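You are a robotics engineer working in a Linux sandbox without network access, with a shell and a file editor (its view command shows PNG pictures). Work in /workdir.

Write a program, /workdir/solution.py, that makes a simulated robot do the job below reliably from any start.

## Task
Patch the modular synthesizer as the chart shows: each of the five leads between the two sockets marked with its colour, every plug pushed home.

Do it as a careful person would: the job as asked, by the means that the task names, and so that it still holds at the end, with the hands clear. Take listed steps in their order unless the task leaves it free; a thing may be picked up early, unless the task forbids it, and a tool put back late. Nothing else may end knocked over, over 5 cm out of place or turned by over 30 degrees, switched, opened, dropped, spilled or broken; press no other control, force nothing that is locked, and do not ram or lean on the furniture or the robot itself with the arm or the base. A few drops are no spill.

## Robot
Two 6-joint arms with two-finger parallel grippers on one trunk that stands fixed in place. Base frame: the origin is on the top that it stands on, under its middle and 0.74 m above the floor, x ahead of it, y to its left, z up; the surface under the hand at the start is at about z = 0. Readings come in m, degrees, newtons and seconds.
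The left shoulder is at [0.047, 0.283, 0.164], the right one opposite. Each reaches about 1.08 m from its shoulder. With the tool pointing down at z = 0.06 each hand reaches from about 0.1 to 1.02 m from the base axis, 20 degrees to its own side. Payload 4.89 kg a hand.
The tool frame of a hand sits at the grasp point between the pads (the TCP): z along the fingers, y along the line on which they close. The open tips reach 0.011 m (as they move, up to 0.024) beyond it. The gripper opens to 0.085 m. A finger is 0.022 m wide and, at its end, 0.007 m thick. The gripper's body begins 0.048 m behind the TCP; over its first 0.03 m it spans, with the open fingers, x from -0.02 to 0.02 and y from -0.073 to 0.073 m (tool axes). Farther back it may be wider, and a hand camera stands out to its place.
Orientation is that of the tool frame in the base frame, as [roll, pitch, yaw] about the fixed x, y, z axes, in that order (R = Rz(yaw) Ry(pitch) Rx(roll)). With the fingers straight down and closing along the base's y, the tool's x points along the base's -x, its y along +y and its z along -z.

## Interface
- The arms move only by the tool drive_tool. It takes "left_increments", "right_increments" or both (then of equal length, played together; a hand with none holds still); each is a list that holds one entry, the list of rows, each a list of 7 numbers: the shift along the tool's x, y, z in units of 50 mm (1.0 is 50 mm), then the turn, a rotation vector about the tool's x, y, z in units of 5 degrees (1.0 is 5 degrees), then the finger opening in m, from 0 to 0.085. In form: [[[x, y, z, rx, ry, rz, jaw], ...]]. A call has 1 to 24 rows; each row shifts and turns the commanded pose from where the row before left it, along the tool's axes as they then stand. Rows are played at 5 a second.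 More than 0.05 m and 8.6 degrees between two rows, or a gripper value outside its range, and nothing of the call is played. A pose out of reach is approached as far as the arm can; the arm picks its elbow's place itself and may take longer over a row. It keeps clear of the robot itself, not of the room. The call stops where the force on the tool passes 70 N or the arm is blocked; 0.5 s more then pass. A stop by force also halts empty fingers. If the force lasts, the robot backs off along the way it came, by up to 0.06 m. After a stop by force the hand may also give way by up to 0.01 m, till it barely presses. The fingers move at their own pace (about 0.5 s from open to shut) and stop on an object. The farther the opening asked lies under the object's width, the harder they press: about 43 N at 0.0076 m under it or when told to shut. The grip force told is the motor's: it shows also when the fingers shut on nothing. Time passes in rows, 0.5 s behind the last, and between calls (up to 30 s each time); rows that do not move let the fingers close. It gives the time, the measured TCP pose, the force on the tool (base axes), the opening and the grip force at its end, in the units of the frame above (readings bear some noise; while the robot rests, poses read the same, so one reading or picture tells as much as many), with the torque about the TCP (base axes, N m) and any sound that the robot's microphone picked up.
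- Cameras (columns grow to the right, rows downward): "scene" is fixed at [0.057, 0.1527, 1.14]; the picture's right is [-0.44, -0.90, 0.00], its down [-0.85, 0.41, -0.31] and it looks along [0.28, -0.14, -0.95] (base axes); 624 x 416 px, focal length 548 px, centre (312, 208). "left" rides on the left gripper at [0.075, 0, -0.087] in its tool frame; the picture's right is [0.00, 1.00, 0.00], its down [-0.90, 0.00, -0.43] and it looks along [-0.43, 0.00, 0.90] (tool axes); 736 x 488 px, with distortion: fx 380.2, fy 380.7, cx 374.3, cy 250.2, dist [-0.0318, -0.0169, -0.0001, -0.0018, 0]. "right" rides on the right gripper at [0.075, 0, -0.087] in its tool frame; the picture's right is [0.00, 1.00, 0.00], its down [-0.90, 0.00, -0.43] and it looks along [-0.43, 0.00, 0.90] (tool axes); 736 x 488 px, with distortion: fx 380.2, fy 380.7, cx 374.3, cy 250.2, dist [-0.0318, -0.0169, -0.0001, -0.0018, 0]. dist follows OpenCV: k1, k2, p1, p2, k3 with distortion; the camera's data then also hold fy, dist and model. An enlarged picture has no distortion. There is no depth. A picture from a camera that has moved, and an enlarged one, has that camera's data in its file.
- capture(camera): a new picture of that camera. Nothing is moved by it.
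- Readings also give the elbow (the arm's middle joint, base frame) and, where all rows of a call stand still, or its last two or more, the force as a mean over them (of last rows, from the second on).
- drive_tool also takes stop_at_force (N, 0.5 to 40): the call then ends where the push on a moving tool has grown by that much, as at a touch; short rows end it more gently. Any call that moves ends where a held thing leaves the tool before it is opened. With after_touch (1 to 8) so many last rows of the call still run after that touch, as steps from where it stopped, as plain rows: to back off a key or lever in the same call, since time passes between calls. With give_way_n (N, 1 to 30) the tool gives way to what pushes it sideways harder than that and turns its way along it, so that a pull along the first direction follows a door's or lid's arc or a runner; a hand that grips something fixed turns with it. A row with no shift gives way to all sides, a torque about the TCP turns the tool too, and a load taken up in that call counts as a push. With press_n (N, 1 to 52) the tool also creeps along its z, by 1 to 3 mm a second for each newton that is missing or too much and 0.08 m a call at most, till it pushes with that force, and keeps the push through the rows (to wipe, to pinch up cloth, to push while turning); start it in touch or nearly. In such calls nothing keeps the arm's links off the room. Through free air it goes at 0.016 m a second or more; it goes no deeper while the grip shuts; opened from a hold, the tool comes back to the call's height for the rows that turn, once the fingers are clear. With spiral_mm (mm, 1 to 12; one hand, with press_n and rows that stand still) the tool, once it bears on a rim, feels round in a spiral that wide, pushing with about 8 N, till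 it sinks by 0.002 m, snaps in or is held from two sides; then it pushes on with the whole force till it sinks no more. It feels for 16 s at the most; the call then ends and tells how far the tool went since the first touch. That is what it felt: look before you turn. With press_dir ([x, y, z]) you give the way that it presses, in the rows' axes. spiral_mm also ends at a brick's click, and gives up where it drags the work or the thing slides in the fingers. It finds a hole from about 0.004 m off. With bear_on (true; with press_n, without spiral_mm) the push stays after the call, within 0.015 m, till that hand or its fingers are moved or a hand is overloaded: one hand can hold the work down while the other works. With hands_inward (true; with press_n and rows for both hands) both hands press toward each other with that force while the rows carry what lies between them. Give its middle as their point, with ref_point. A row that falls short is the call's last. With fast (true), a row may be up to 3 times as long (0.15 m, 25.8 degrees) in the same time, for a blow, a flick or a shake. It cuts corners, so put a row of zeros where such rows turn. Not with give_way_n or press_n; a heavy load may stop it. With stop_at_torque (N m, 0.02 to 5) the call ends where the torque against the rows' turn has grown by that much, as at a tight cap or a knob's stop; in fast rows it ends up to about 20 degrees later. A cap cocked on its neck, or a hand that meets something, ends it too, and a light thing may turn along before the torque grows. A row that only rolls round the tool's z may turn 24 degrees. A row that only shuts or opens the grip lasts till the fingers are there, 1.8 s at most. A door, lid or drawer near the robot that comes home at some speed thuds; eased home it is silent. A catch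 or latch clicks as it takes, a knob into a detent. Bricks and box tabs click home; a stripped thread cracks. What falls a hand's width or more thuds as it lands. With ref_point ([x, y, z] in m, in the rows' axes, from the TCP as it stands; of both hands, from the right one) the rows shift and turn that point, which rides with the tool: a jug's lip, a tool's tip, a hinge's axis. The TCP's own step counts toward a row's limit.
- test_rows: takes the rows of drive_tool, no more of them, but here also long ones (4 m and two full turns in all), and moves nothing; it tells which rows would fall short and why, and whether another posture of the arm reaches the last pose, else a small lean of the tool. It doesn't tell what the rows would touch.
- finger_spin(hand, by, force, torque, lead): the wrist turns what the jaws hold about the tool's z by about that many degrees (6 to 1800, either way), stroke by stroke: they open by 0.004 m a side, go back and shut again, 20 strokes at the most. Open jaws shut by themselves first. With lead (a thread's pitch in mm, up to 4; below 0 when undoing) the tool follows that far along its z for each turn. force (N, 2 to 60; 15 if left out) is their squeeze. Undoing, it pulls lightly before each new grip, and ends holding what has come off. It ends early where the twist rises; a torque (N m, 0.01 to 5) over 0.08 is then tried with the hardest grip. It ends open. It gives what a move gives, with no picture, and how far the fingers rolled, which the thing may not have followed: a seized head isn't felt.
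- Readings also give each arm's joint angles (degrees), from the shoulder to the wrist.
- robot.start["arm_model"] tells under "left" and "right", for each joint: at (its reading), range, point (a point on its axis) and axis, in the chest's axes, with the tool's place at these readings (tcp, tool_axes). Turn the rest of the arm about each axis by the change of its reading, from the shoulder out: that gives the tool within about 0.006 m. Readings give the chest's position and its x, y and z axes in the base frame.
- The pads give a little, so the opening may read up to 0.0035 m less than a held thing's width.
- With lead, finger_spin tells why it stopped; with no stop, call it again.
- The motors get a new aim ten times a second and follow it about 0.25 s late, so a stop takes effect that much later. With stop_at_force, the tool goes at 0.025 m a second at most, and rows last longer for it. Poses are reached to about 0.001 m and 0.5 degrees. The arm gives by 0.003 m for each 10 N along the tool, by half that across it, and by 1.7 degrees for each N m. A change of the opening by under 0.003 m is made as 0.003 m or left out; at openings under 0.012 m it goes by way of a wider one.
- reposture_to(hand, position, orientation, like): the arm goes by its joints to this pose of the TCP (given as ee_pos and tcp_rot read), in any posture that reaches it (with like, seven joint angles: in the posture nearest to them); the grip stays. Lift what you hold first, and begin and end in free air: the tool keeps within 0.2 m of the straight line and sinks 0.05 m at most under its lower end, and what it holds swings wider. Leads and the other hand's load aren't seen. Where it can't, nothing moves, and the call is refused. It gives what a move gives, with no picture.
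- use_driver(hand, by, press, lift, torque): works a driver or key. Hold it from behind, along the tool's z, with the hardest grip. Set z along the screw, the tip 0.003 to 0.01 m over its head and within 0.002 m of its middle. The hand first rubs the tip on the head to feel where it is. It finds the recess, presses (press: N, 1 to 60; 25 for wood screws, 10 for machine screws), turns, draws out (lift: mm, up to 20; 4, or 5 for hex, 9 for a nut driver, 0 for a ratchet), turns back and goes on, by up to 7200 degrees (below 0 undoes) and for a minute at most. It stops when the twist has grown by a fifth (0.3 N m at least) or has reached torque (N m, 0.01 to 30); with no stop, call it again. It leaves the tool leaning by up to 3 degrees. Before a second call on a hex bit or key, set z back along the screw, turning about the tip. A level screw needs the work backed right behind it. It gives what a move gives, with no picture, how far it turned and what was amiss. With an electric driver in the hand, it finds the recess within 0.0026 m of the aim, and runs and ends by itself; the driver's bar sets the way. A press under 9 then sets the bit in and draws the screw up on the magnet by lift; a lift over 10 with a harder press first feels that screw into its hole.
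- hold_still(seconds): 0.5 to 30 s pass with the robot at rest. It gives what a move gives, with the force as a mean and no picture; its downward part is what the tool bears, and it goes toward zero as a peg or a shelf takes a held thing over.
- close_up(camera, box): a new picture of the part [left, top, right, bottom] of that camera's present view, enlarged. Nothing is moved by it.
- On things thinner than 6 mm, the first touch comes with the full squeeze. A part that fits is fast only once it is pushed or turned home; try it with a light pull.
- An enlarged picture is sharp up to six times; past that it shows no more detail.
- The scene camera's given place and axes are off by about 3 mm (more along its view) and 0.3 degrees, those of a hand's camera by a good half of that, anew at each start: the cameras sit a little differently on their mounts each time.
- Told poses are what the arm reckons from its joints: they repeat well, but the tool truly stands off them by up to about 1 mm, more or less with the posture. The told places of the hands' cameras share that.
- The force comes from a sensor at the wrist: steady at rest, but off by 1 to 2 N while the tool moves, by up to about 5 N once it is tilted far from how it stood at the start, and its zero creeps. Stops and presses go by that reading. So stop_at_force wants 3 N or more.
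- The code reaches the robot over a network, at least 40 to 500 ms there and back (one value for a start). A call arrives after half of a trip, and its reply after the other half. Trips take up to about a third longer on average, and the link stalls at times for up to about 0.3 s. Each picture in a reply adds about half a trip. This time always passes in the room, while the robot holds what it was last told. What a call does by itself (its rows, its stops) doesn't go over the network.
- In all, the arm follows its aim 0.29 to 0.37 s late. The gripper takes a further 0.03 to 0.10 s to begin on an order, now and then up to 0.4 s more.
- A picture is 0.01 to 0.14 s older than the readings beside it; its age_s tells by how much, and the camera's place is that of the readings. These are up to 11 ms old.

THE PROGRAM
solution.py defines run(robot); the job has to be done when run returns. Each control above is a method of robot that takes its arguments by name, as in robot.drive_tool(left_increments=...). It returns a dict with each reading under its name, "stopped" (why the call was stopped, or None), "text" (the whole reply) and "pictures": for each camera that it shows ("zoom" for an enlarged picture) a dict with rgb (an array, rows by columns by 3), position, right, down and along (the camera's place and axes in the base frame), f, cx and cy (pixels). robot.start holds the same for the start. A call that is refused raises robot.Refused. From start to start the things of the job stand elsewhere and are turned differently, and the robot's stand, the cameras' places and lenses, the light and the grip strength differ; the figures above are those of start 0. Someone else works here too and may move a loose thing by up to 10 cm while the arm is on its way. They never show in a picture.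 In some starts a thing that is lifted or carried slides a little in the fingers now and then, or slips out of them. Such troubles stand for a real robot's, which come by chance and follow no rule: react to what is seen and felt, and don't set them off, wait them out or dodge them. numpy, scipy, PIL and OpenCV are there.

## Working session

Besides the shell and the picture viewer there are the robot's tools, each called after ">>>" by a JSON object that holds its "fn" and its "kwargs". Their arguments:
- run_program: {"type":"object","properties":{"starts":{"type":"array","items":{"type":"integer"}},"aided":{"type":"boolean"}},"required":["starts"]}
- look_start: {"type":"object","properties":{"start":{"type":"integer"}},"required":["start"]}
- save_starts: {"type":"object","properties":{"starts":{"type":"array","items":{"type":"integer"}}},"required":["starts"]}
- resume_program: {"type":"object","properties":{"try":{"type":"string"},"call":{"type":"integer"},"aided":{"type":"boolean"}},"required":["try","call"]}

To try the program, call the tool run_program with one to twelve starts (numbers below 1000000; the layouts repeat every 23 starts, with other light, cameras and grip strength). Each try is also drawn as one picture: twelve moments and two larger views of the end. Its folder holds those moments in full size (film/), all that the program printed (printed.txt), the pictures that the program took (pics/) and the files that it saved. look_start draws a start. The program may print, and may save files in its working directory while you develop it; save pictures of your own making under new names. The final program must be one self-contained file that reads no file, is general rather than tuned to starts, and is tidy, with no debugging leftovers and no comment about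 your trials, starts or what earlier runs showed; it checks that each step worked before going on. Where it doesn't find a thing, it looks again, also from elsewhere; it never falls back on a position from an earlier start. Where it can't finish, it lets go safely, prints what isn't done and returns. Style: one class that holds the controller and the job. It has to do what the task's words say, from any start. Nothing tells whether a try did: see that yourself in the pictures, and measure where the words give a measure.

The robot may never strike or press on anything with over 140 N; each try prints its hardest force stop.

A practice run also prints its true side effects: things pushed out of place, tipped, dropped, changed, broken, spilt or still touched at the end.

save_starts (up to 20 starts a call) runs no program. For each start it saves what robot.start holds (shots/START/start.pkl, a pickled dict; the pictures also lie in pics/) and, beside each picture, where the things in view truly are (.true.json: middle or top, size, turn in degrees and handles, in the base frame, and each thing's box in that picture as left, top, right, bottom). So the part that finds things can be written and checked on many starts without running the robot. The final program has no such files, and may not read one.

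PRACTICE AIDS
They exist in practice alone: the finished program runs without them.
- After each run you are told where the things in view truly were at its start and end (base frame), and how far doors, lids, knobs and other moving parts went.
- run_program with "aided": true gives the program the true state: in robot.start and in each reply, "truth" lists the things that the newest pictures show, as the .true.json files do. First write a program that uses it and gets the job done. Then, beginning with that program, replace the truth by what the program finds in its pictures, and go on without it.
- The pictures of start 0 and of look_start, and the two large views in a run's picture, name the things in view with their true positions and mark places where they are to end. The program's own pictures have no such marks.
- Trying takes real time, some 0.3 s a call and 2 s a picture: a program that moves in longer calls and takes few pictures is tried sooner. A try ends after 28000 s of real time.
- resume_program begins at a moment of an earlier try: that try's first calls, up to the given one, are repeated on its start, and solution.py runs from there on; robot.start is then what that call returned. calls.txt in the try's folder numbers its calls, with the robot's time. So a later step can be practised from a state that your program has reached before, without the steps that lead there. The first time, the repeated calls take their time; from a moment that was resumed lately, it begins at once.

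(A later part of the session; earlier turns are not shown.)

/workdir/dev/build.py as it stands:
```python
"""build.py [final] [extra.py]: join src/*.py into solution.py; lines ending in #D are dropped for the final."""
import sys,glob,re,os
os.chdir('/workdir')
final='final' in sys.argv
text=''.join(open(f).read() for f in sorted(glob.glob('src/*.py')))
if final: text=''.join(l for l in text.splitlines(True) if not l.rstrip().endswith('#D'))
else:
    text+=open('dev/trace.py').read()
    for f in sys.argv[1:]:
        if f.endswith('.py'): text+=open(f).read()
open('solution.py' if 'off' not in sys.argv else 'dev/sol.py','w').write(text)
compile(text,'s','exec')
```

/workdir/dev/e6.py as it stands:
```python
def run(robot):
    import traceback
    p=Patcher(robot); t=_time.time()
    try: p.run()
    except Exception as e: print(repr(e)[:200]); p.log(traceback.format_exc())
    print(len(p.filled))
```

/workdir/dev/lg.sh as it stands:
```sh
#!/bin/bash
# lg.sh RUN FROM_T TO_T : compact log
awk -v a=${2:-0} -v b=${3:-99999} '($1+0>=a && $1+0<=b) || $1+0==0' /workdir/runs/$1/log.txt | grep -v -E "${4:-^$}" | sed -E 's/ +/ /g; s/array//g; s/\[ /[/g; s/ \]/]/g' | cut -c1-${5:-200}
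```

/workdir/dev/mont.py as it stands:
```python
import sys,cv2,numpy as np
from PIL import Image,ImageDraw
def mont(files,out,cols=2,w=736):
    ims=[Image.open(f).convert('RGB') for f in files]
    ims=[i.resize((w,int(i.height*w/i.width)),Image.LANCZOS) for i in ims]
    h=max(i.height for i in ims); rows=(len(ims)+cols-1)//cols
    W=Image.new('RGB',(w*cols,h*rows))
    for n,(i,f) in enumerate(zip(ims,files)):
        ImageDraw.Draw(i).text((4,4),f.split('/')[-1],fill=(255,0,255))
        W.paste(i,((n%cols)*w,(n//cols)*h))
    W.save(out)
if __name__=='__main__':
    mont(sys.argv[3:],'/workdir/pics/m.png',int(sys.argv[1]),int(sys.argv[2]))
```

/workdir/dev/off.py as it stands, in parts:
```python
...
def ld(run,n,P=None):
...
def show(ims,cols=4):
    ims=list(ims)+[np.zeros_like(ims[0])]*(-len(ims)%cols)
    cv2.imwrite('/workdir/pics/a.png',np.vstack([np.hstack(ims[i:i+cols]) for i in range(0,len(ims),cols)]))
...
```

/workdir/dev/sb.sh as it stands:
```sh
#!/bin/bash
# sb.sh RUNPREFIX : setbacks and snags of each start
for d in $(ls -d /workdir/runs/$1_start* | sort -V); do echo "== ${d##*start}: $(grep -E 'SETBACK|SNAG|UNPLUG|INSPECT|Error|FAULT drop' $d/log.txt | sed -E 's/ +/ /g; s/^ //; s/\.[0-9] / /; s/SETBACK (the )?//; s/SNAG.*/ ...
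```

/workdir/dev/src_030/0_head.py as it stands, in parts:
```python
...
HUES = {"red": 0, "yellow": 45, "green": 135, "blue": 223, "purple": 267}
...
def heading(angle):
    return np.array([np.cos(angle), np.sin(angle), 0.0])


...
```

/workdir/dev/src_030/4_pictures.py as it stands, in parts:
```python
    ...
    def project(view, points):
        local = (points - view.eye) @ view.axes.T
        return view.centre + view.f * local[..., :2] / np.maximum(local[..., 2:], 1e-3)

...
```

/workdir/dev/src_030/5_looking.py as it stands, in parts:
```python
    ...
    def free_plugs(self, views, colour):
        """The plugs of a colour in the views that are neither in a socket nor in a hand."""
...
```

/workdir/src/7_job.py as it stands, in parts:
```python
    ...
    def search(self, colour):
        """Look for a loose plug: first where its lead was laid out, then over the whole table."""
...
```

>>> {"fn": "resume_program", "kwargs": {"try": "runs/030_start70", "call": 277}}

```text
start 70: the program ran to its end; ended at 709 s after 87 calls; force stops 0; side effects: none; picture: runs/037_start70/film.png
truly, at the start (base frame, m): red patch lead middle [0.089, 0.234, 0.003]; red patch plug middle [0.131, 0.112, 0.007], turned 63.0 degrees; red patch plug middle [0.173, 0.135, 0.007], turned -162.0 degrees; yellow patch lead middle [0.446, 0.399, 0.006]; yellow patch plug middle [0.364, 0.302, 0.007], turned -25.0 degrees; yellow patch plug middle [0.403, 0.274, 0.007], turned -46.0 degrees; blue patch lead middle [0.241, -0.35, 0.003]; blue patch plug middle [0.187, -0.232, 0.007], turned 4.0 degrees; blue patch plug middle [0.233, -0.22, 0.007], turned -148.0 degrees; green patch lead middle [0.479, 0.393, 0.005]; green patch plug middle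 [0.512, 0.267, 0.007], turned -157.0 degrees; green patch plug middle [0.563, 0.292, 0.007], turned -152.0 degrees; purple patch lead middle [0.449, -0.444, 0.003]; purple patch plug middle [0.359, -0.35, 0.007], turned 11.0 degrees; purple patch plug middle [0.399, -0.324, 0.007], turned 16.0 degrees; patch chart middle [0.624, -0.019, 0.133], turned -92.0 degrees
truly, at the end (base frame, m): red patch lead middle [0.089, 0.234, 0.003]; yellow patch lead middle [0.533, 0.244, 0.005]; yellow patch plug middle [0.444, 0.325, 0.007], turned -140.0 degrees; yellow patch plug middle [0.414, 0.289, 0.007], turned -109.0 degrees; blue patch lead middle [0.241, -0.35, 0.003]; blue patch plug middle [0.187, -0.232, 0.007], turned 4.0 degrees; blue patch plug middle [0.233, -0.22, 0.007], turned -148.0 degrees; green patch lead middle [0.469, -0.203, 0.075]; green patch plug middle [0.387, -0.163, 0.066], turned 123.0 degrees; green patch plug middle [0.551, -0.347, 0.008], turned 79.0 degrees; purple patch lead middle [0.369, -0.15, 0.084]; purple patch plug middle [0.337, -0.089, 0.066], turned -89.0 degrees; purple patch plug middle [0.337, -0.163, 0.066], turned -132.0 degrees; patch chart middle [0.624, -0.02, 0.133], turned -92.0 degrees
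{2: 'purple', 3: 'purple', 0: 'green'}
```

```bash
cd /workdir; dev/lg.sh 037_start70 0 9999 'cand' 200 | tail -40; python3 dev/build.py off; cat > /tmp/a.py <<'E'
from off import *
ims=[]
for f in sorted(glob.glob('runs/037_start70/v*.pkl')):
    n=int(re.search(r'v(\d+)',f).group(1))
    P,v=ld('037_start70',n); s=P.sockets[0]
    c=P.project(v,s); z=3; half=60; o=np.round(c-half)
    M=np.array([[z,0,-o[0]*z],[0,z,-o[1]*z]],float)
    im=cv2.warpAffine(np.clip(v.rgb[...,::-1],0,255).astype(np.uint8),M,(2*half*z,2*half*z),flags=cv2.INTER_CUBIC)
    for a in np.arange(0,6.28,.3): cv2.circle(im,tuple(int(x) for x in M@[*P.project(v,s+.009*heading(a)),1]),1,(255,255,0),-1)
    cv2.putText(im,str(n),(5,20),0,.6,(0,255,255),2)
    ims.append(im)
show(ims,min(5,len(ims)))
E
dev/py /tmp/a.py
```

```text
 584.9 INSERT right green 0 [386.83 -163.83 60.28] [0.64 -0.77 0.]
 586.5 at right [384.56 -161.6 146.68] err [-0.55 0.19 0.3] 0.646 F [1. -0.1 -0.1] w 0.014 j [29. -4. 127. 125. 105. 79.] D 108
 586.5 snap v053_r
 586.5 hold [(0.89, 16, 6, ([0.3, -0.2, 0.1])), (0.83, 14, 6, ([0. , -0. , 0.5])), (0.85, 16, 6, ([0.5, -0.2, -0.3]))]
 588.3 at right [385.16 -161.8 136.28] err [0.52 -0.57 -0.19] 0.457 F [0.8 0.1 -0.1] w 0.014 j [30. -3. 129. 129. 107. 79.] D 111
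 588.3 probe 1.300 0.000
 591.8 slide [-0.34 1.09 -8.6] [0.7 1.3 1.6]
 599.5 STOP stopped in row 24 (right hand): the force on the tool changed by as much as was asked; the commanded pose now lies on the row's line, as far along as the tool got
 599.5 SWEEP 0.013 [0.4 0.3 0.1]
 602.1 at right [384.36 -161.8 130.98] err [0.4 -0.4 0.3] 0.100 F [1.2 -0.7 -0.8] w 0.014 j [30. -3. 129. 129. 107. 79.] D 114
 602.1 snap v054_r
 605.4 slide [0.64 0.28 -8.69] [-0.5 0. 1.4]
 618.4 jaw right 0.019 0.020 0.000 [1.1 0.1 0.5]
 620.5 jaw right 0.000 0.014 41.600 [2.6 1.9 0.8]
 629.2 jaw right 0.019 0.019 0.000 [2.2 0.5 0.6]
 631.2 jaw right 0.000 0.014 41.700 [4.5 2.3 2.3]
 641.5 jaw right 0.019 0.019 0.000 [2.1 0.3 1.6]
 643.8 jaw right 0.000 0.014 41.900 [5.8 3.4 0.8]
 652.9 pushed 9:0 10:4 13:5 16:5 17:10 18:15 19:20 23:17 25:20 26:25 R 27:0 27:7 27:16 27:22 28:30 28:35 R 28:2 28:10 28:18 28:24 28:31 29:37 31:41 R 28:0 28:9 28:18 28:26 29:32 29:38 31:41 32:45 34:4
 659.2 at right [384.56 -161. 146.48] err [-0.08 0.23 0.01] 0.335 F [0.3 0.3 -0.9] w 0.014 j [30. -4. 127. 126. 107. 80.] D 108
 659.2 snap v055_r
 659.2 hold [(0.75, 11, 6, ([-2.1, 0.3, -6.1]))]
 661.1 at right [384.56 -160.4 129.68] err [0.49 0.15 -0.17] 0.628 F [0.5 -0.2 -0.2] w 0.014 j [31. -2. 129. 131. 108. 80.] D 115
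 661.1 probe 1.300 0.000
 664.1 STOP stopped in row 5 (right hand): the force on the tool changed by as much as was asked; the commanded pose now lies on the row's line, as far along as the tool got
 664.1 slide [-0.29 0.03 -1.3] [0.2 0. -0.1]
 665.1 slide [-0.38 0.47 -1.81] [-0.2 1.3 1.5]
 666.0 slide [-0.3 0.84 -3.81] [0. 2. 0.2]
 667.0 slide [-0.41 0.79 -6.] [-0.3 0.8 0.]
 667.9 slide [-0.71 0.99 -6.9] [0.1 0.4 -0.1]
 668.9 slide [-0.49 1.03 -7.9] [-0.1 0.4 -0.2]
 676.7 SWEEP 0.013 [0.4 -0.7 0.3]
 679.2 at right [383.86 -159.7 123.98] err [0.2 0.6 -0.2] 0.100 F [0.8 -0.1 -0.1] w 0.014 j [31. -2. 130. 132. 108. 80.] D 118
 679.2 snap v056_r
 682.5 slide [-0.09 0.67 -9.12] [-2.2 1.6 1.7]
 694.0 pushed 9:0 11:3 13:3 16:4 17:8 19:14 19:19 23:15 27:15 29:16* 29:22* 42.000
 697.1 jaw right 0.028 0.028 0.100 [0.1 -0.9 0.1]
 699.7 snap v057_r
 699.7 standing 0 (0.96, 23, 6, ([0.09, 0.15, -0.72]))
```

View /workdir/pics/a.png

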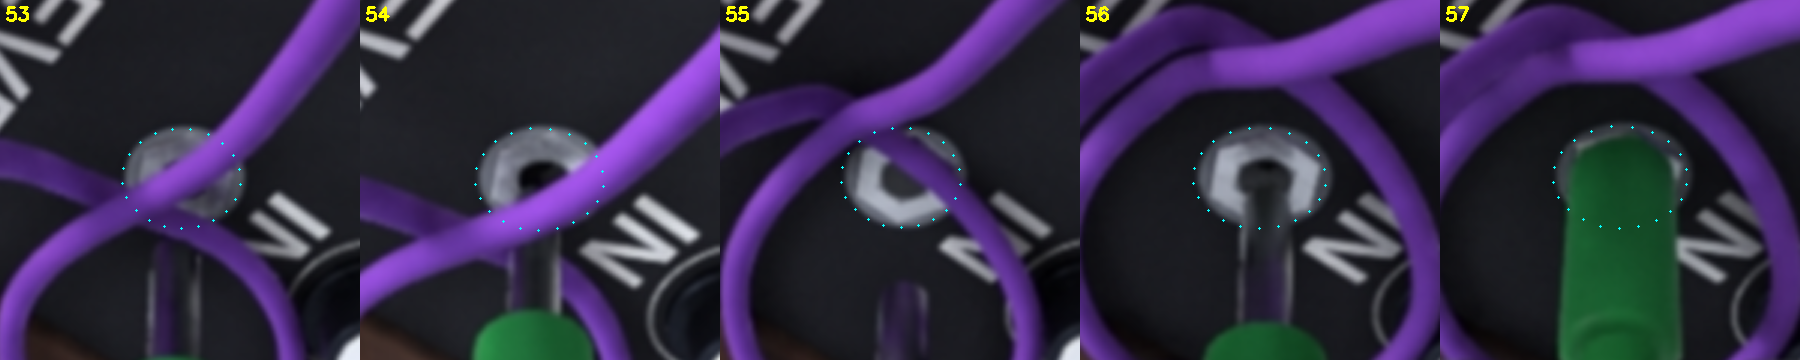

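```bash
cd /workdir; python3 dev/build.py dev/e6.py
```

```text
(no output)
```

>>> {"fn": "run_program", "kwargs": {"starts": [74,92,93,94,95,96,98,99,100,101,102,103]}}

```text
start 74: the program did not end by itself; ended at 541 s after 216 calls; force stops 0; side effects: none; picture: runs/038_start74/film.png
truly, at the start (base frame, m): yellow patch lead middle [0.396, 0.376, 0.003]; yellow patch plug middle [0.348, 0.257, 0.007], turned 136.0 degrees; blue patch lead middle [0.21, -0.298, 0.003]; green patch lead middle [0.488, 0.386, 0.003]; green patch plug middle [0.45, 0.264, 0.007], turned 39.0 degrees; green patch plug middle [0.497, 0.255, 0.007], turned 141.0 degrees; purple patch lead middle [0.396, -0.424, 0.003]; purple patch plug middle [0.336, -0.309, 0.007], turned -6.0 degrees; purple patch plug middle [0.382, -0.295, 0.007], turned 0.0 degrees; patch chart middle [0.543, -0.015, 0.133], turned -93.0 degrees
truly, at the end (base frame, m): red patch lead middle [0.224, 0.353, 0.003]; red patch plug middle [0.133, 0.26, 0.007], turned -1.0 degrees; red patch plug middle [0.173, 0.234, 0.007], turned 134.0 degrees; yellow patch lead middle [0.396, 0.376, 0.003]; yellow patch plug middle [0.305, 0.281, 0.007], turned -4.0 degrees; yellow patch plug middle [0.348, 0.257, 0.007], turned 125.0 degrees; blue patch lead middle [0.21, -0.298, 0.003]; blue patch plug middle [0.117, -0.207, 0.007], turned 25.0 degrees; blue patch plug middle [0.157, -0.18, 0.007], turned -127.0 degrees; green patch lead middle [0.415, -0.217, 0.081]; green patch plug middle [0.337, -0.163, 0.066], turned 131.0 degrees; green patch plug middle [0.469, -0.364, 0.008], turned 33.0 degrees; purple patch lead middle [0.319, -0.175, 0.093]; purple patch plug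 middle [0.287, -0.089, 0.066], turned -163.0 degrees; purple patch plug middle [0.287, -0.163, 0.066], turned 130.0 degrees; patch chart middle [0.543, -0.017, 0.133], turned -92.0 degrees

start 92: the program ran to its end; ended at 1889 s after 743 calls; force stops 0; side effects: none; picture: runs/038_start92/film.png
truly, at the start (base frame, m): red patch lead middle [0.225, 0.267, 0.003]; red patch plug middle [0.186, 0.143, 0.007], turned 26.0 degrees; red patch plug middle [0.233, 0.137, 0.007], turned 161.0 degrees; yellow patch lead middle [0.315, 0.361, 0.003]; yellow patch plug middle [0.268, 0.241, 0.007], turned 8.0 degrees; yellow patch plug middle [0.315, 0.232, 0.007], turned 162.0 degrees; blue patch lead middle [0.193, -0.329, 0.003]; blue patch plug middle [0.123, -0.22, 0.007], turned 12.0 degrees; blue patch plug middle [0.167, -0.202, 0.007], turned -140.0 degrees; green patch lead middle [0.563, 0.398, 0.003]; green patch plug middle [0.488, 0.293, 0.007], turned 104.0 degrees; green patch plug middle [0.531, 0.272, 0.007], turned 121.0 degrees; purple patch lead middle [0.431, -0.383, 0.003]; purple patch plug middle [0.401, -0.257, 0.007], turned -20.0 degrees; purple patch plug middle [0.449, -0.255, 0.007], turned -14.0 degrees; patch chart middle [0.625, -0.023, 0.133], turned -90.0 degrees
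truly, at the end (base frame, m): red patch lead middle [0.44, 0.137, 0.119]; red patch plug middle [0.387, 0.133, 0.066], turned -108.0 degrees; red patch plug middle [0.387, 0.059, 0.066], turned -2.0 degrees; yellow patch lead middle [0.361, 0.0, 0.122]; yellow patch plug middle [0.337, 0.133, 0.066], turned 88.0 degrees; yellow patch plug middle [0.387, -0.089, 0.066], turned 29.0 degrees; blue patch lead middle [0.409, 0.062, 0.134]; blue patch plug middle [0.337, 0.059, 0.066], turned -135.0 degrees; blue patch plug middle [0.387, -0.015, 0.066], turned -128.0 degrees; green patch lead middle [0.37, -0.089, 0.139]; green patch plug middle [0.287, -0.015, 0.066], turned 2.0 degrees; green patch plug middle [0.387, -0.163, 0.066], turned 143.0 degrees; purple patch lead middle [0.376, -0.176, 0.097]; purple patch plug middle [0.337, -0.163, 0.066], turned 89.0 degrees; purple patch plug middle [0.337, -0.089, 0.066], turned 2.0 degrees
10

start 93: the program ran to its end; ended at 1677 s after 615 calls; force stops 0; side effects: none; picture: runs/038_start93/film.png
truly, at the start (base frame, m): red patch plug middle [0.173, 0.135, 0.007], turned -162.0 degrees; yellow patch lead middle [0.446, 0.399, 0.006]; yellow patch plug middle [0.364, 0.302, 0.007], turned -25.0 degrees; yellow patch plug middle [0.403, 0.274, 0.007], turned -46.0 degrees; blue patch lead middle [0.241, -0.35, 0.003]; blue patch plug middle [0.187, -0.232, 0.007], turned 4.0 degrees; blue patch plug middle [0.233, -0.22, 0.007], turned -148.0 degrees; green patch lead middle [0.479, 0.393, 0.005]; green patch plug middle [0.512, 0.267, 0.007], turned -157.0 degrees; green patch plug middle [0.563, 0.292, 0.007], turned -152.0 degrees; purple patch lead middle [0.449, -0.444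, 0.003]; purple patch plug middle [0.359, -0.35, 0.007], turned 11.0 degrees; purple patch plug middle [0.399, -0.324, 0.007], turned 16.0 degrees; patch chart middle [0.624, -0.019, 0.133], turned -92.0 degrees
truly, at the end (base frame, m): red patch lead middle [0.357, 0.151, 0.097]; red patch plug middle [0.387, 0.059, 0.066], turned 171.0 degrees; red patch plug middle [0.387, 0.133, 0.066], turned -92.0 degrees; yellow patch lead middle [0.401, 0.037, 0.127]; yellow patch plug middle [0.387, -0.089, 0.066], turned 96.0 degrees; yellow patch plug middle [0.337, 0.133, 0.066], turned 23.0 degrees; blue patch lead middle [0.395, 0.076, 0.131]; blue patch plug middle [0.337, 0.059, 0.066], turned -121.0 degrees; blue patch plug middle [0.387, -0.015, 0.066], turned -79.0 degrees; green patch lead middle [0.32, -0.131, 0.117]; green patch plug middle [0.387, -0.163, 0.066], turned 124.0 degrees; green patch plug middle [0.287, -0.015, 0.066], turned -77.0 degrees; purple patch lead middle [0.39, -0.154, 0.094]; purple patch plug middle [0.337, -0.089, 0.066], turned 165.0 degrees; purple patch plug middle [0.337, -0.163, 0.066], turned 121.0 degrees
10

start 94: the program ran to its end; ended at 2731 s after 1187 calls; force stops 1, the hardest at 75 N; side effects: none; picture: runs/038_start94/film.png
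truly, at the start (base frame, m): yellow patch lead middle [0.405, 0.419, 0.003]; yellow patch plug middle [0.419, 0.29, 0.007], turned 168.0 degrees; blue patch lead middle [0.233, -0.415, 0.003]; blue patch plug middle [0.211, -0.287, 0.007], turned -141.0 degrees; green patch lead middle [0.553, 0.382, 0.003]; green patch plug middle [0.526, 0.255, 0.007], turned 127.0 degrees; green patch plug middle [0.574, 0.254, 0.007], turned 145.0 degrees; purple patch lead middle [0.523, -0.445, 0.003]; purple patch plug middle [0.432, -0.352, 0.007], turned 11.0 degrees; purple patch plug middle [0.472, -0.325, 0.007], turned 16.0 degrees; patch chart middle [0.628, -0.029, 0.133], turned -87.0 degrees
truly, at the end (base frame, m): red patch lead middle [0.437, 0.137, 0.106]; red patch plug middle [0.387, 0.133, 0.066], turned -111.0 degrees; red patch plug middle [0.387, 0.059, 0.066], turned -8.0 degrees; yellow patch lead middle [0.382, 0.027, 0.109]; yellow patch plug middle [0.387, -0.089, 0.066], turned -41.0 degrees; yellow patch plug middle [0.337, 0.133, 0.066], turned -158.0 degrees; blue patch lead middle [0.392, 0.077, 0.137]; blue patch plug middle [0.337, 0.059, 0.066], turned -89.0 degrees; blue patch plug middle [0.387, -0.015, 0.066], turned -82.0 degrees; green patch lead middle [0.305, -0.12, 0.1]; green patch plug middle [0.387, -0.163, 0.066], turned -166.0 degrees; green patch plug middle [0.287, -0.015, 0.066], turned -108.0 degrees; purple patch lead middle [0.375, -0.174, 0.1]; purple patch plug middle [0.337, -0.163, 0.066], turned 85.0 degrees; purple patch plug middle [0.337, -0.089, 0.066], turned 8.0 degrees
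10

start 95: the program ran to its end; ended at 1574 s after 654 calls; force stops 0; side effects: none; picture: runs/038_start95/film.png
truly, at the start (base frame, m): red patch lead middle [0.171, 0.248, 0.003]; red patch plug middle [0.106, 0.136, 0.007], turned 13.0 degrees; red patch plug middle [0.151, 0.12, 0.007], turned 148.0 degrees; yellow patch lead middle [0.39, 0.399, 0.003]; yellow patch plug middle [0.355, 0.274, 0.007], turned 14.0 degrees; yellow patch plug middle [0.403, 0.27, 0.007], turned 168.0 degrees; blue patch lead middle [0.221, -0.422, 0.003]; blue patch plug middle [0.248, -0.295, 0.007], turned -32.0 degrees; blue patch plug middle [0.292, -0.313, 0.007], turned 175.0 degrees; green patch lead middle [0.485, 0.354, 0.003]; green patch plug middle [0.453, 0.229, 0.007], turned 125.0 degrees; green patch plug middle [0.5, 0.226, 0.007], turned 142.0 degrees; purple patch lead middle [0.47, -0.394, 0.003]; purple patch plug middle [0.409, -0.279, 0.007], turned -5.0 degrees; purple patch plug middle [0.455, -0.265, 0.007], turned 0.0 degrees; patch chart middle [0.634, 0.104, 0.133], turned -90.0 degrees
truly, at the end (base frame, m): red patch lead middle [0.344, 0.141, 0.096]; red patch plug middle [0.387, 0.059, 0.066], turned 177.0 degrees; red patch plug middle [0.387, 0.133, 0.066], turned -86.0 degrees; yellow patch lead middle [0.336, 0.004, 0.117]; yellow patch plug middle [0.387, -0.089, 0.066], turned 128.0 degrees; yellow patch plug middle [0.337, 0.133, 0.066], turned -121.0 degrees; blue patch lead middle [0.401, 0.072, 0.133]; blue patch plug middle [0.337, 0.059, 0.066], turned -110.0 degrees; blue patch plug middle [0.387, -0.015, 0.066], turned -69.0 degrees; green patch lead middle [0.311, -0.112, 0.153]; green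 patch plug middle [0.287, -0.015, 0.066], turned 24.0 degrees; green patch plug middle [0.387, -0.163, 0.066], turned 78.0 degrees; purple patch lead middle [0.377, -0.175, 0.103]; purple patch plug middle [0.337, -0.163, 0.066], turned 90.0 degrees; purple patch plug middle [0.337, -0.089, 0.066], turned -11.0 degrees
10

start 96: the program ran to its end; ended at 1472 s after 617 calls; force stops 0; side effects: none; picture: runs/038_start96/film.png
truly, at the start (base frame, m): red patch lead middle [0.237, 0.316, 0.003]; red patch plug middle [0.192, 0.194, 0.007], turned 23.0 degrees; red patch plug middle [0.239, 0.186, 0.007], turned 158.0 degrees; yellow patch lead middle [0.345, 0.398, 0.003]; yellow patch plug middle [0.352, 0.269, 0.007], turned 33.0 degrees; yellow patch plug middle [0.398, 0.28, 0.007], turned -174.0 degrees; blue patch lead middle [0.295, -0.458, 0.003]; blue patch plug middle [0.28, -0.329, 0.007], turned -14.0 degrees; blue patch plug middle [0.328, -0.333, 0.007], turned -166.0 degrees; green patch lead middle [0.588, 0.391, 0.003]; green patch plug middle [0.522, 0.28, 0.007], turned 108.0 degrees; green patch plug middle [0.567, 0.263, 0.007], turned 126.0 degrees; purple patch lead middle [0.447, -0.443, 0.003]; purple patch plug middle [0.382, -0.331, 0.007], turned -3.0 degrees; purple patch plug middle [0.427, -0.315, 0.007], turned 2.0 degrees; patch chart middle [0.615, -0.044, 0.133], turned -89.0 degrees
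truly, at the end (base frame, m): red patch lead middle [0.44, 0.134, 0.106]; red patch plug middle [0.387, 0.133, 0.066], turned -110.0 degrees; red patch plug middle [0.387, 0.059, 0.066], turned -6.0 degrees; yellow patch lead middle [0.363, 0.001, 0.117]; yellow patch plug middle [0.337, 0.133, 0.066], turned 77.0 degrees; yellow patch plug middle [0.387, -0.089, 0.066], turned 68.0 degrees; blue patch lead middle [0.399, 0.074, 0.128]; blue patch plug middle [0.337, 0.059, 0.066], turned -130.0 degrees; blue patch plug middle [0.387, -0.015, 0.066], turned -135.0 degrees; green patch lead middle [0.315, -0.135, 0.105]; green patch plug middle [0.387, -0.163, 0.066], turned 128.0 degrees; green patch plug middle [0.287, -0.015, 0.066], turned -124.0 degrees; purple patch lead middle [0.339, -0.188, 0.097]; purple patch plug middle [0.337, -0.089, 0.066], turned -165.0 degrees; purple patch plug middle [0.337, -0.163, 0.066], turned 128.0 degrees
10

start 98: the program ran to its end; ended at 1675 s after 654 calls; force stops 0; side effects: none; picture: runs/038_start98/film.png
truly, at the start (base frame, m): red patch lead middle [0.21, 0.294, 0.003]; yellow patch lead middle [0.367, 0.405, 0.004]; yellow patch plug middle [0.339, 0.273, 0.007], turned 100.0 degrees; yellow patch plug middle [0.382, 0.284, 0.007], turned -88.0 degrees; blue patch lead middle [0.253, -0.301, 0.003]; green patch lead middle [0.437, 0.366, 0.005]; green patch plug middle [0.425, 0.244, 0.007], turned -177.0 degrees; green patch plug middle [0.473, 0.235, 0.007], turned 7.0 degrees; purple patch lead middle [0.344, -0.434, 0.003]; purple patch plug middle [0.323, -0.306, 0.007], turned -27.0 degrees; purple patch plug middle [0.371, -0.307, 0.007], turned -20.0 degrees;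 patch chart middle [0.624, 0.066, 0.133], turned -90.0 degrees
truly, at the end (base frame, m): red patch lead middle [0.377, 0.157, 0.097]; red patch plug middle [0.387, 0.059, 0.066], turned 166.0 degrees; red patch plug middle [0.387, 0.133, 0.066], turned -110.0 degrees; yellow patch lead middle [0.378, 0.024, 0.129]; yellow patch plug middle [0.387, -0.089, 0.066], turned 131.0 degrees; yellow patch plug middle [0.337, 0.133, 0.066], turned -122.0 degrees; blue patch lead middle [0.404, 0.065, 0.146]; blue patch plug middle [0.337, 0.059, 0.066], turned -115.0 degrees; blue patch plug middle [0.387, -0.015, 0.066], turned -63.0 degrees; green patch lead middle [0.327, -0.1, 0.162]; green patch plug middle [0.287, -0.015, 0.066], turned 12.0 degrees; green patch plug middle [0.387, -0.163, 0.066], turned 88.0 degrees; purple patch lead middle [0.391, -0.145, 0.101]; purple patch plug middle [0.337, -0.089, 0.066], turned 163.0 degrees; purple patch plug middle [0.337, -0.163, 0.066], turned 118.0 degrees
10

start 99: the program ran to its end; ended at 1641 s after 626 calls; force stops 0; side effects: none; picture: runs/038_start99/film.png
truly, at the start (base frame, m): red patch lead middle [0.189, 0.272, 0.003]; red patch plug middle [0.154, 0.147, 0.007], turned 28.0 degrees; red patch plug middle [0.202, 0.142, 0.007], turned 163.0 degrees; yellow patch lead middle [0.353, 0.39, 0.003]; yellow patch plug middle [0.33, 0.262, 0.007], turned 20.0 degrees; yellow patch plug middle [0.378, 0.262, 0.007], turned 173.0 degrees; blue patch lead middle [0.223, -0.383, 0.003]; blue patch plug middle [0.132, -0.291, 0.007], turned 24.0 degrees; blue patch plug middle [0.172, -0.264, 0.007], turned -128.0 degrees; green patch lead middle [0.518, 0.35, 0.003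]; green patch plug middle [0.456, 0.237, 0.007], turned 110.0 degrees; green patch plug middle [0.501, 0.222, 0.007], turned 128.0 degrees; purple patch lead middle [0.48, -0.38, 0.003]; purple patch plug middle [0.519, -0.256, 0.007], turned -51.0 degrees; purple patch plug middle [0.561, -0.279, 0.007], turned -46.0 degrees; patch chart middle [0.64, 0.059, 0.133], turned -90.0 degrees
truly, at the end (base frame, m): red patch lead middle [0.389, 0.157, 0.098]; red patch plug middle [0.387, 0.059, 0.066], turned 156.0 degrees; red patch plug middle [0.387, 0.133, 0.066], turned -136.0 degrees; yellow patch lead middle [0.349, -0.004, 0.102]; yellow patch plug middle [0.337, 0.133, 0.066], turned 31.0 degrees; yellow patch plug middle [0.387, -0.089, 0.066], turned 64.0 degrees; blue patch lead middle [0.405, 0.065, 0.142]; blue patch plug middle [0.337, 0.059, 0.066], turned -118.0 degrees; blue patch plug middle [0.387, -0.015, 0.066], turned -42.0 degrees; green patch lead middle [0.302, -0.122, 0.139]; green patch plug middle [0.287, -0.015, 0.066], turned 21.0 degrees; green patch plug middle [0.387, -0.163, 0.066], turned 77.0 degrees; purple patch lead middle [0.376, -0.175, 0.103]; purple patch plug middle [0.337, -0.163, 0.066], turned 87.0 degrees; purple patch plug middle [0.337, -0.089, 0.066], turned 10.0 degrees
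10

start 100: the program ran to its end; ended at 1628 s after 634 calls; force stops 0; side effects: none; picture: runs/038_start100/film.png
truly, at the start (base frame, m): red patch lead middle [0.235, 0.349, 0.003]; yellow patch lead middle [0.341, 0.415, 0.003]; yellow patch plug middle [0.333, 0.286, 0.007], turned 26.0 degrees; yellow patch plug middle [0.381, 0.292, 0.007], turned -180.0 degrees; blue patch lead middle [0.305, -0.466, 0.005]; blue patch plug middle [0.273, -0.34, 0.007], turned -176.0 degrees; blue patch plug middle [0.332, -0.335, 0.007], turned -180.0 degrees; green patch lead middle [0.56, 0.379, 0.003]; green patch plug middle [0.486, 0.273, 0.007], turned 105.0 degrees; green patch plug middle [0.53, 0.253, 0.007], turned 122.0 degrees; purple patch lead middle [0.36, -0.406, 0.003]; purple patch plug middle [0.393, -0.286, 0.007], turned 157.0 degrees; purple patch plug middle [0.444, -0.299, 0.007], turned -54.0 degrees; patch chart middle [0.613, -0.028, 0.133], turned -91.0 degrees
truly, at the end (base frame, m): red patch lead middle [0.449, 0.099, 0.094]; red patch plug middle [0.387, 0.133, 0.066], turned 33.0 degrees; red patch plug middle [0.387, 0.059, 0.066], turned -132.0 degrees; yellow patch lead middle [0.391, 0.036, 0.124]; yellow patch plug middle [0.337, 0.133, 0.066], turned -15.0 degrees; yellow patch plug middle [0.387, -0.089, 0.066], turned 68.0 degrees; blue patch lead middle [0.406, 0.067, 0.112]; blue patch plug middle [0.337, 0.059, 0.066], turned -133.0 degrees; blue patch plug middle [0.387, -0.015, 0.066], turned -104.0 degrees; green patch lead middle [0.315, -0.129, 0.146]; green patch plug middle [0.387, -0.163, 0.066], turned 133.0 degrees; green patch plug middle [0.287, -0.015, 0.066], turned -173.0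 degrees; purple patch lead middle [0.381, -0.175, 0.1]; purple patch plug middle [0.337, -0.163, 0.066], turned 100.0 degrees; purple patch plug middle [0.337, -0.089, 0.066], turned -19.0 degrees
10

start 101: the program ran to its end; ended at 1640 s after 629 calls; force stops 0; side effects: none; picture: runs/038_start101/film.png
truly, at the start (base frame, m): red patch lead middle [0.331, 0.401, 0.004]; red patch plug middle [0.245, 0.304, 0.007], turned 150.0 degrees; red patch plug middle [0.287, 0.279, 0.007], turned 148.0 degrees; yellow patch lead middle [0.346, 0.409, 0.006]; yellow patch plug middle [0.352, 0.281, 0.007], turned -90.0 degrees; yellow patch plug middle [0.401, 0.29, 0.007], turned 35.0 degrees; blue patch lead middle [0.201, -0.361, 0.003]; blue patch plug middle [0.21, -0.231, 0.007], turned -156.0 degrees; green patch lead middle [0.516, 0.387, 0.003]; green patch plug middle [0.482, 0.262, 0.007], turned 124.0 degrees; green patch plug middle [0.53, 0.258, 0.007], turned 141.0 degrees; purple patch lead middle [0.305, -0.437, 0.003]; patch chart middle [0.634, -0.059, 0.133], turned -90.0 degrees
truly, at the end (base frame, m): red patch lead middle [0.45, 0.097, 0.094]; red patch plug middle [0.387, 0.133, 0.066], turned 43.0 degrees; red patch plug middle [0.387, 0.059, 0.066], turned -150.0 degrees; yellow patch lead middle [0.413, 0.046, 0.119]; yellow patch plug middle [0.387, -0.089, 0.066], turned -164.0 degrees; yellow patch plug middle [0.337, 0.133, 0.066], turned 27.0 degrees; blue patch lead middle [0.405, 0.069, 0.128]; blue patch plug middle [0.337, 0.059, 0.066], turned -121.0 degrees; blue patch plug middle [0.387, -0.015, 0.066], turned -35.0 degrees; green patch lead middle [0.343, -0.094, 0.157]; green patch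 plug middle [0.287, -0.015, 0.066], turned 13.0 degrees; green patch plug middle [0.387, -0.163, 0.066], turned 78.0 degrees; purple patch lead middle [0.319, -0.186, 0.097]; purple patch plug middle [0.337, -0.089, 0.066], turned 158.0 degrees; purple patch plug middle [0.337, -0.163, 0.066], turned 109.0 degrees
10

start 102: the program ran to its end; ended at 1652 s after 707 calls; force stops 0; side effects: none; picture: runs/038_start102/film.png
truly, at the start (base frame, m): red patch lead middle [0.167, 0.297, 0.003]; red patch plug middle [0.087, 0.194, 0.007], turned 6.0 degrees; red patch plug middle [0.13, 0.172, 0.007], turned 141.0 degrees; yellow patch lead middle [0.346, 0.409, 0.003]; yellow patch plug middle [0.269, 0.304, 0.007], turned -7.0 degrees; yellow patch plug middle [0.312, 0.283, 0.007], turned 147.0 degrees; blue patch plug middle [0.23, -0.327, 0.007], turned -23.0 degrees; blue patch plug middle [0.277, -0.338, 0.007], turned -176.0 degrees; green patch lead middle [0.551, 0.348, 0.003]; green patch plug middle [0.503, 0.228, 0.007], turned 117.0 degrees; green patch plug middle [0.55, 0.219, 0.007], turned 135.0 degrees; purple patch lead middle [0.436, -0.415, 0.003]; purple patch plug middle [0.34, -0.327, 0.007], turned 15.0 degrees; purple patch plug middle [0.379, -0.298, 0.007], turned 20.0 degrees; patch chart middle [0.574, -0.056, 0.133], turned -91.0 degrees
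truly, at the end (base frame, m): red patch lead middle [0.289, 0.093, 0.1]; red patch plug middle [0.337, 0.133, 0.066], turned 28.0 degrees; red patch plug middle [0.337, 0.059, 0.066], turned -136.0 degrees; yellow patch lead middle [0.347, 0.031, 0.142]; yellow patch plug middle [0.337, -0.089, 0.066], turned -107.0 degrees; yellow patch plug middle [0.287, 0.133, 0.066], turned -160.0 degrees; blue patch lead middle [0.353, 0.069, 0.129]; blue patch plug middle [0.287, 0.059, 0.066], turned -142.0 degrees; blue patch plug middle [0.337, -0.015, 0.066], turned -137.0 degrees; green patch lead middle [0.28, -0.12, 0.17]; green patch plug middle [0.337, -0.163, 0.066], turned 137.0 degrees; green patch plug middle [0.237, -0.015, 0.066], turned 150.0 degrees; purple patch lead middle [0.292, -0.186, 0.092]; purple patch plug middle [0.287, -0.089, 0.066], turned 134.0 degrees; purple patch plug middle [0.287, -0.163, 0.066], turned 130.0 degrees
10

start 103: the program ran to its end; ended at 1689 s after 712 calls; force stops 0; side effects: none; picture: runs/038_start103/film.png
truly, at the start (base frame, m): red patch lead middle [0.264, 0.417, 0.003]; yellow patch lead middle [0.342, 0.478, 0.003]; yellow patch plug middle [0.332, 0.349, 0.007], turned 26.0 degrees; yellow patch plug middle [0.38, 0.354, 0.007], turned 179.0 degrees; blue patch lead middle [0.258, -0.393, 0.003]; blue patch plug middle [0.27, -0.263, 0.007], turned -26.0 degrees; blue patch plug middle [0.316, -0.276, 0.007], turned -178.0 degrees; green patch lead middle [0.534, 0.467, 0.003]; green patch plug middle [0.447, 0.371, 0.007], turned 97.0 degrees; green patch plug middle [0.488, 0.346, 0.007], turned 115.0 degrees; purple patch lead middle [0.36, -0.377, 0.003]; purple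 patch plug middle [0.395, -0.252, 0.007], turned -51.0 degrees; purple patch plug middle [0.438, -0.273, 0.007], turned -44.0 degrees; patch chart middle [0.622, 0.041, 0.133], turned -90.0 degrees
truly, at the end (base frame, m): red patch lead middle [0.384, 0.208, 0.096]; red patch plug middle [0.387, 0.109, 0.066], turned -174.0 degrees; red patch plug middle [0.387, 0.183, 0.066], turned -142.0 degrees; yellow patch lead middle [0.336, 0.064, 0.125]; yellow patch plug middle [0.387, -0.039, 0.066], turned 131.0 degrees; yellow patch plug middle [0.337, 0.183, 0.066], turned -126.0 degrees; blue patch lead middle [0.399, 0.13, 0.109]; blue patch plug middle [0.337, 0.109, 0.066], turned -114.0 degrees; blue patch plug middle [0.387, 0.035, 0.066], turned -82.0 degrees; green patch lead middle [0.307, -0.082, 0.101]; green patch plug middle [0.287, 0.035, 0.066], turned 23.0 degrees; green patch plug middle [0.387, -0.113, 0.066], turned 80.0 degrees; purple patch lead middle [0.372, -0.129, 0.101]; purple patch plug middle [0.337, -0.113, 0.066], turned 89.0 degrees; purple patch plug middle [0.337, -0.039, 0.066], turned -8.0 degrees
10
```

```bash
cd /workdir; cat runs/038_start74/printed.txt | tail; tail -3 runs/038_start74/calls.txt; dev/lg.sh 038_start74 500 600 'cand' 200 | tail -20; ls -la --time-style=full-iso runs/038_start74/ | sort -k6,7 | tail -6; dev/sb.sh 038 30
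```

```text
214 538.3 s capture
215 540.6 s drive_tool
216 541.0 s capture
 504.6 jaw right 0.019 0.019 0.000 [0.2 0.8 0.4]
 507.6 jaw right 0.000 0.014 42.100 [0.1 0.2 0.4]
 514.8 pushed 10:0 10:5 12:10 16:7 18:10 18:15 20:21 20:25 R 20:0 20:15 20:23 26:18 28:18 30:21* 41.900
 518.2 jaw right 0.028 0.028 0.100 [1. 0.7 0.9]
 521.0 snap v040_r
 521.0 standing 2 (0.93, 14, 2, ([-0.09, -0.22, 0.5]))
 531.9 order [(0.24, 'red'), (0.55, 'yellow'), (-2, 'green'), (0.67, 'blue')]
 537.9 at right [529.77 -361.88 301.21] err [-0.8 -0.82 1.21] 0.469 F [-0.5 1.1 0.2] w 0.085 j [-9. -5. 102. 97. 90. -69.] D 0
 537.9 snap v041_r
 540.6 at right [426.57 -301.28 299.91] err [-0.08 -0.22 -0.09] 0.283 F [-0.1 0.1 0.] w 0.085 j [-2. -18. 112. 94. 90. -62.] D 0
 540.6 snap v042_r
-rw-r--r--   1 agent agent   78051 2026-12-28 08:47:56.540957303 +0000 v042_r.jpg
-rw-r--r--   1 agent agent   10682 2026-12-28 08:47:56.542906053 +0000 v042_r.pkl
-rw-r--r--   1 agent agent   22112 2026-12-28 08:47:56.542906053 +0000 log.txt
drwxr-xr-x   2 agent agent    4096 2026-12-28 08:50:29.572903911 +0000 pics
drwxr-xr-x   2 agent agent    4096 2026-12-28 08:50:40.162110340 +0000 film
drwxr-xr-x   4 agent agent    4096 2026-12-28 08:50:40.184904299 +0000 .
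== 74: 
== 92: 356 SNAG;358 resist;1325 SNAG;1880 INSPECT [] {} 10;
== 93: 1663 INSPECT [] {} 10;
== 94: 426 SNAG;428 resist;595 SNAG;669 no free way;1064 a plug has slipped from the fingers;1145 UNPLUG 5;2026 yellow plug did not go home;2327 SNAG;2331 resist;2718 INSPECT [] {} 10;
== 95: 728 UNPLUG 9;1563 INSPECT [] {} 10;
== 96: 1464 INSPECT [] {} 10;
== 98: 1666 INSPECT [12] {} 10;
== 99: 1630 INSPECT [] {} 10;
== 100: 1570 SNAG;1616 INSPECT [] {} 10;
== 101: 965 fingers did not close on the yellow pin;1629 INSPECT [] {} 10;
== 102: 1522 SNAG;1527 SNAG;1535 SNAG;1643 INSPECT [] {} 10;
== 103: 1509 INSPECT [] {9: 0.00} 10;1683 INSPECT [] {} 10;
```

```bash
cd /workdir; python3 dev/build.py off; cat > /tmp/a.py <<'E'
from off import *
import resource, faulthandler
faulthandler.dump_traceback_later(60,exit=True)
P,a=ld('038_start74',41); P,b=ld('038_start74',42,P)
P.log=lambda *a:None
print(P.white)
for c in HUES:
    t=time.time(); r=P.free_plugs([a,b],c); print(c,len(r),time.time()-t,resource.getrusage(0).ru_maxrss/1e3,flush=True)
E
dev/py /tmp/a.py; free -m; nproc; python3 dev/mont.py 2 700 runs/038_start74/v041_r.jpg runs/038_start74/v042_r.jpg; dmesg 2>/dev/null | tail -3; cat /sys/fs/cgroup/memory.max /sys/fs/cgroup/memory.events /sys/fs/cgroup/memory.peak
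```

```text
{'left': array([0.23, 0.24, 0.24], dtype=float32), 'right': array([0.86, 0.92, 0.93], dtype=float32)}
red 0 0.021297693252563477 151.7
yellow 0 0.015379667282104492 157.46
green 1 0.6361055374145508 177.456
blue 0 0.011981964111328125 177.456
purple 0 0.5135891437530518 177.456
               total        used        free      shared  buff/cache   available
Mem:            3984         460        3178          13         600        3524
Swap:              0           0           0
2cat: /sys/fs/cgroup/memory.max: No such file or directory
cat: /sys/fs/cgroup/memory.events: No such file or directory
cat: /sys/fs/cgroup/memory.peak: No such file or directory
```

View /workdir/pics/m.png

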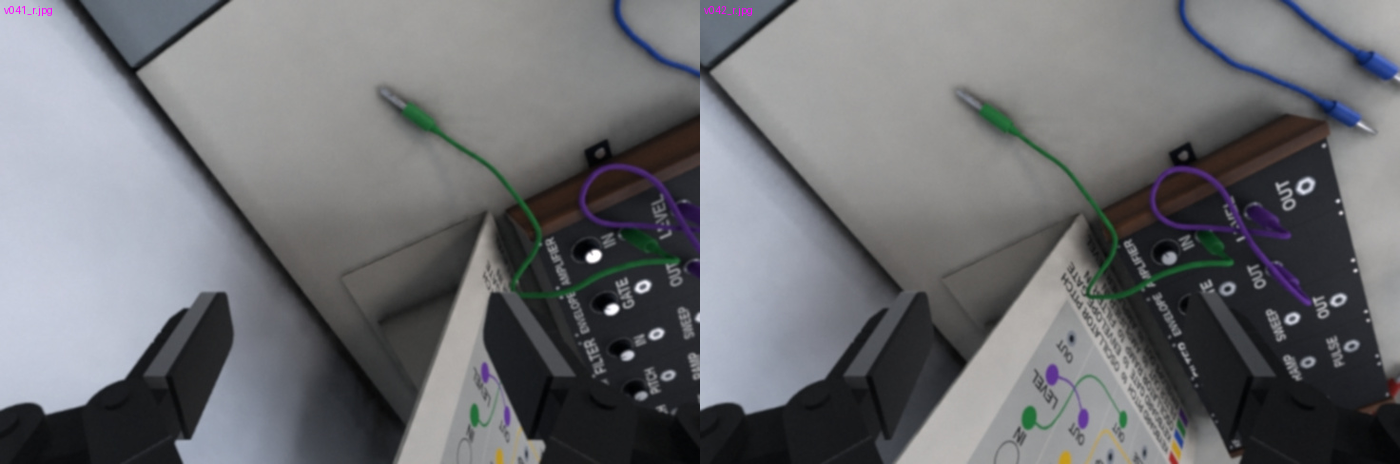

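```bash
cd /workdir; grep -n -E 'STOP' runs/038_start94/log.txt | grep -v 'changed by as much' | cut -c1-300; dev/lg.sh 038_start94 405 440 'cand|snap' 150 | tail -12; dev/lg.sh 038_start94 585 680 'cand|snap' 150 | tail -32
```

```text
528:1059.7 STOP stopped in row 2 (left hand): the force on the tool passed its limit at 75 N (the readings are from after the stop); the commanded pose is now the measured one
 415.4 at right [385.27 -159.56 144.98] err [0.39 0.09 -0.4] 0.566 F [0.2 0.5 -0.1] w 0.014 j [29. -4. 128. 127. 105. 78.] D 109
 415.4 hold [(0.79, 10, 5, ([-0.2, 0.2, -0.3])), (0.75, 8, 4, ([-0.3, 0. , 0.2])), (0.69, 10, 4, ([0.2, 0.1, -0.4]))]
 417.2 at right [385.27 -159.06 135.28] err [0.57 0.37 0.29] 0.122 F [-0.3 0.1 -0.3] w 0.014 j [29. -3. 128. 128. 106. 79.] D 112
 417.2 probe 1.300 0.000
 420.8 slide [-0.05 -0.38 -8.78] [-0.3 -4.3 1.6]
 424.5 STOP stopped in row 9 (right hand): the force on the tool changed by as much as was asked; the commanded pose now lies on the row's line, as fa
 424.5 SWEEP 0.013 [-0.4 -0.5 -0.5]
 426.8 STOP stopped in row 3 (right hand): the force on the tool changed by as much as was asked; the commanded pose now lies on the row's line, as fa
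 426.8 SNAG [('right', ([-0.3, 0. , -0.6]), ([382.77, -159.96, 129.38]))]
 428.2 SETBACK a move met with resistance
 428.2 PUT DOWN right
 437.3 at right [409.27 -313.06 227.88] err [-0.29 -0.97 -0.29] 0.098 F [-0.8 0.7 -1.] w 0.014 j [16. -15. 127. 115. 121. -37.] D 0
 589.8 pushed 9:0 10:3 13:5 16:4 17:8 18:11 21:13 23:15 26:15 30:13* 30:20* 30:27* 32.700
 592.8 jaw left 0.028 0.028 0.000 [0.5 -0.6 -0.3]
 595.1 STOP stopped in row 8 (left hand): the force on the tool changed by as much as was asked; the commanded pose now lies on the row's line, as far
 595.1 SNAG [0.3 -0.5 -2.2] [284.73 -11.74 111.72]
 599.0 jaw left 0.050 0.051 0.100 [0.8 -0.7 -0.7]
 602.3 standing 5 (1.0, 22, 6, ([-0.07, -0.02, 0.05]))
 612.9 order [(0.09, 'red'), (0.45, 'yellow'), (-2, 'green'), (0.6, 'blue')]
 620.9 at left [360.53 539.36 360.42] err [0.53 -0.64 0.42] 0.361 F [0. -0.7 0.3] w 0.085 j [-46. -27. 108. 81. 90. 44.] D 0
 628.4 at right [346.67 -245.26 299.68] err [0.39 -0.07 -0.32] 0.100 F [0.5 0.5 0.] w 0.085 j [8. -26. 116. 91. 90. -72.] D 0
 631.5 at right [227.77 -224.46 300.38] err [-0.33 -0.11 0.38] 0.100 F [0.9 1. 0.8] w 0.085 j [18. -39. 122. 83. 90. -62.] D 0
 631.5 SEARCH [287.19 -234.77 0.] [(([306.62, -278.17, 0.32]), ([-0.47, -0.63, -0.61]))]
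 631.5 choices [(4.57, 'left', ([307., -278., 0.])), (1.78, 'right', ([307., -278., 0.]))]
 636.2 at right [359.97 -269.06 257.08] err [-0.15 0.18 -0.3] 0.224 F [-1.2 0.6 0.3] w 0.085 j [3. -25. 123. 97. 90. -57.] D 0
 639.5 at right [360.77 -268.96 217.68] err [0.65 0.28 0.3] 0.200 F [-0.2 0.2 0.5] w 0.085 j [3. -24. 128. 104. 90. -57.] D 17
 643.9 at right [294.27 -231.16 216.98] err [-0.03 0.08 -0.4] 0.245 F [0.3 0.7 0.3] w 0.085 j [13. -30. 131. 101. 90. -47.] D 20
 643.9 choices [(1.78, 'right', ([307., -279., 2.]))]
 643.9 PICK right green [306.71 -278.97 1.67] [-0.46 -0.64 -0.61]
 647.9 at right [294.27 -231.16 256.98] err [0. 0. 0.] 0.100 F [-0.1 0. 0.3] w 0.085 j [13. -31. 126. 94. 90. -47.] D 0
 651.3 at right [308.47 -276.66 220.98] err [0.16 0.1 1.16] 0.354 F [-1.3 0.4 0.1] w 0.085 j [-1. -36. 134. 99. 87. -54.] D 1
 655.9 at right [308.37 -276.96 129.58] err [0.06 -0.2 -0.24] 0.177 F [-0.3 0.7 -0.1] w 0.085 j [-1. -31. 146. 116. 87. -55.] D 39
 655.9 grip 2.613 0.030 [0. 0. 1.] [0.04 0.05 -1.]
 658.8 at right [308.97 -277.26 79.48] err [0.66 -0.5 -0.34] 0.153 F [-1. 0. 0.4] w 0.030 j [-1. -25. 151. 129. 87. -55.] D 53
 658.8 still (1.0, 26, ([0.54, -0.39, 0.23]))
 661.9 at right [307.87 -276.66 37.38] err [-0.44 0.1 -0.44] 0.357 F [0.3 0.5 0.] w 0.030 j [-1. -16. 156. 142. 87. -54.] D 70
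 663.6 down [-0.44 -0. 0.36]
 664.9 jaw right 0.000 0.006 31.600 [-0.1 0.4 0.]
 669.7 at right [308.67 -276.66 129.68] err [0.36 0.1 -0.14] 0.177 F [-0.1 0.5 -0.8] w 0.006 j [-1. -31. 146. 116. 87. -55.] D 32
 669.7 SETBACK no free way was found
 669.7 PUT DOWN right
```

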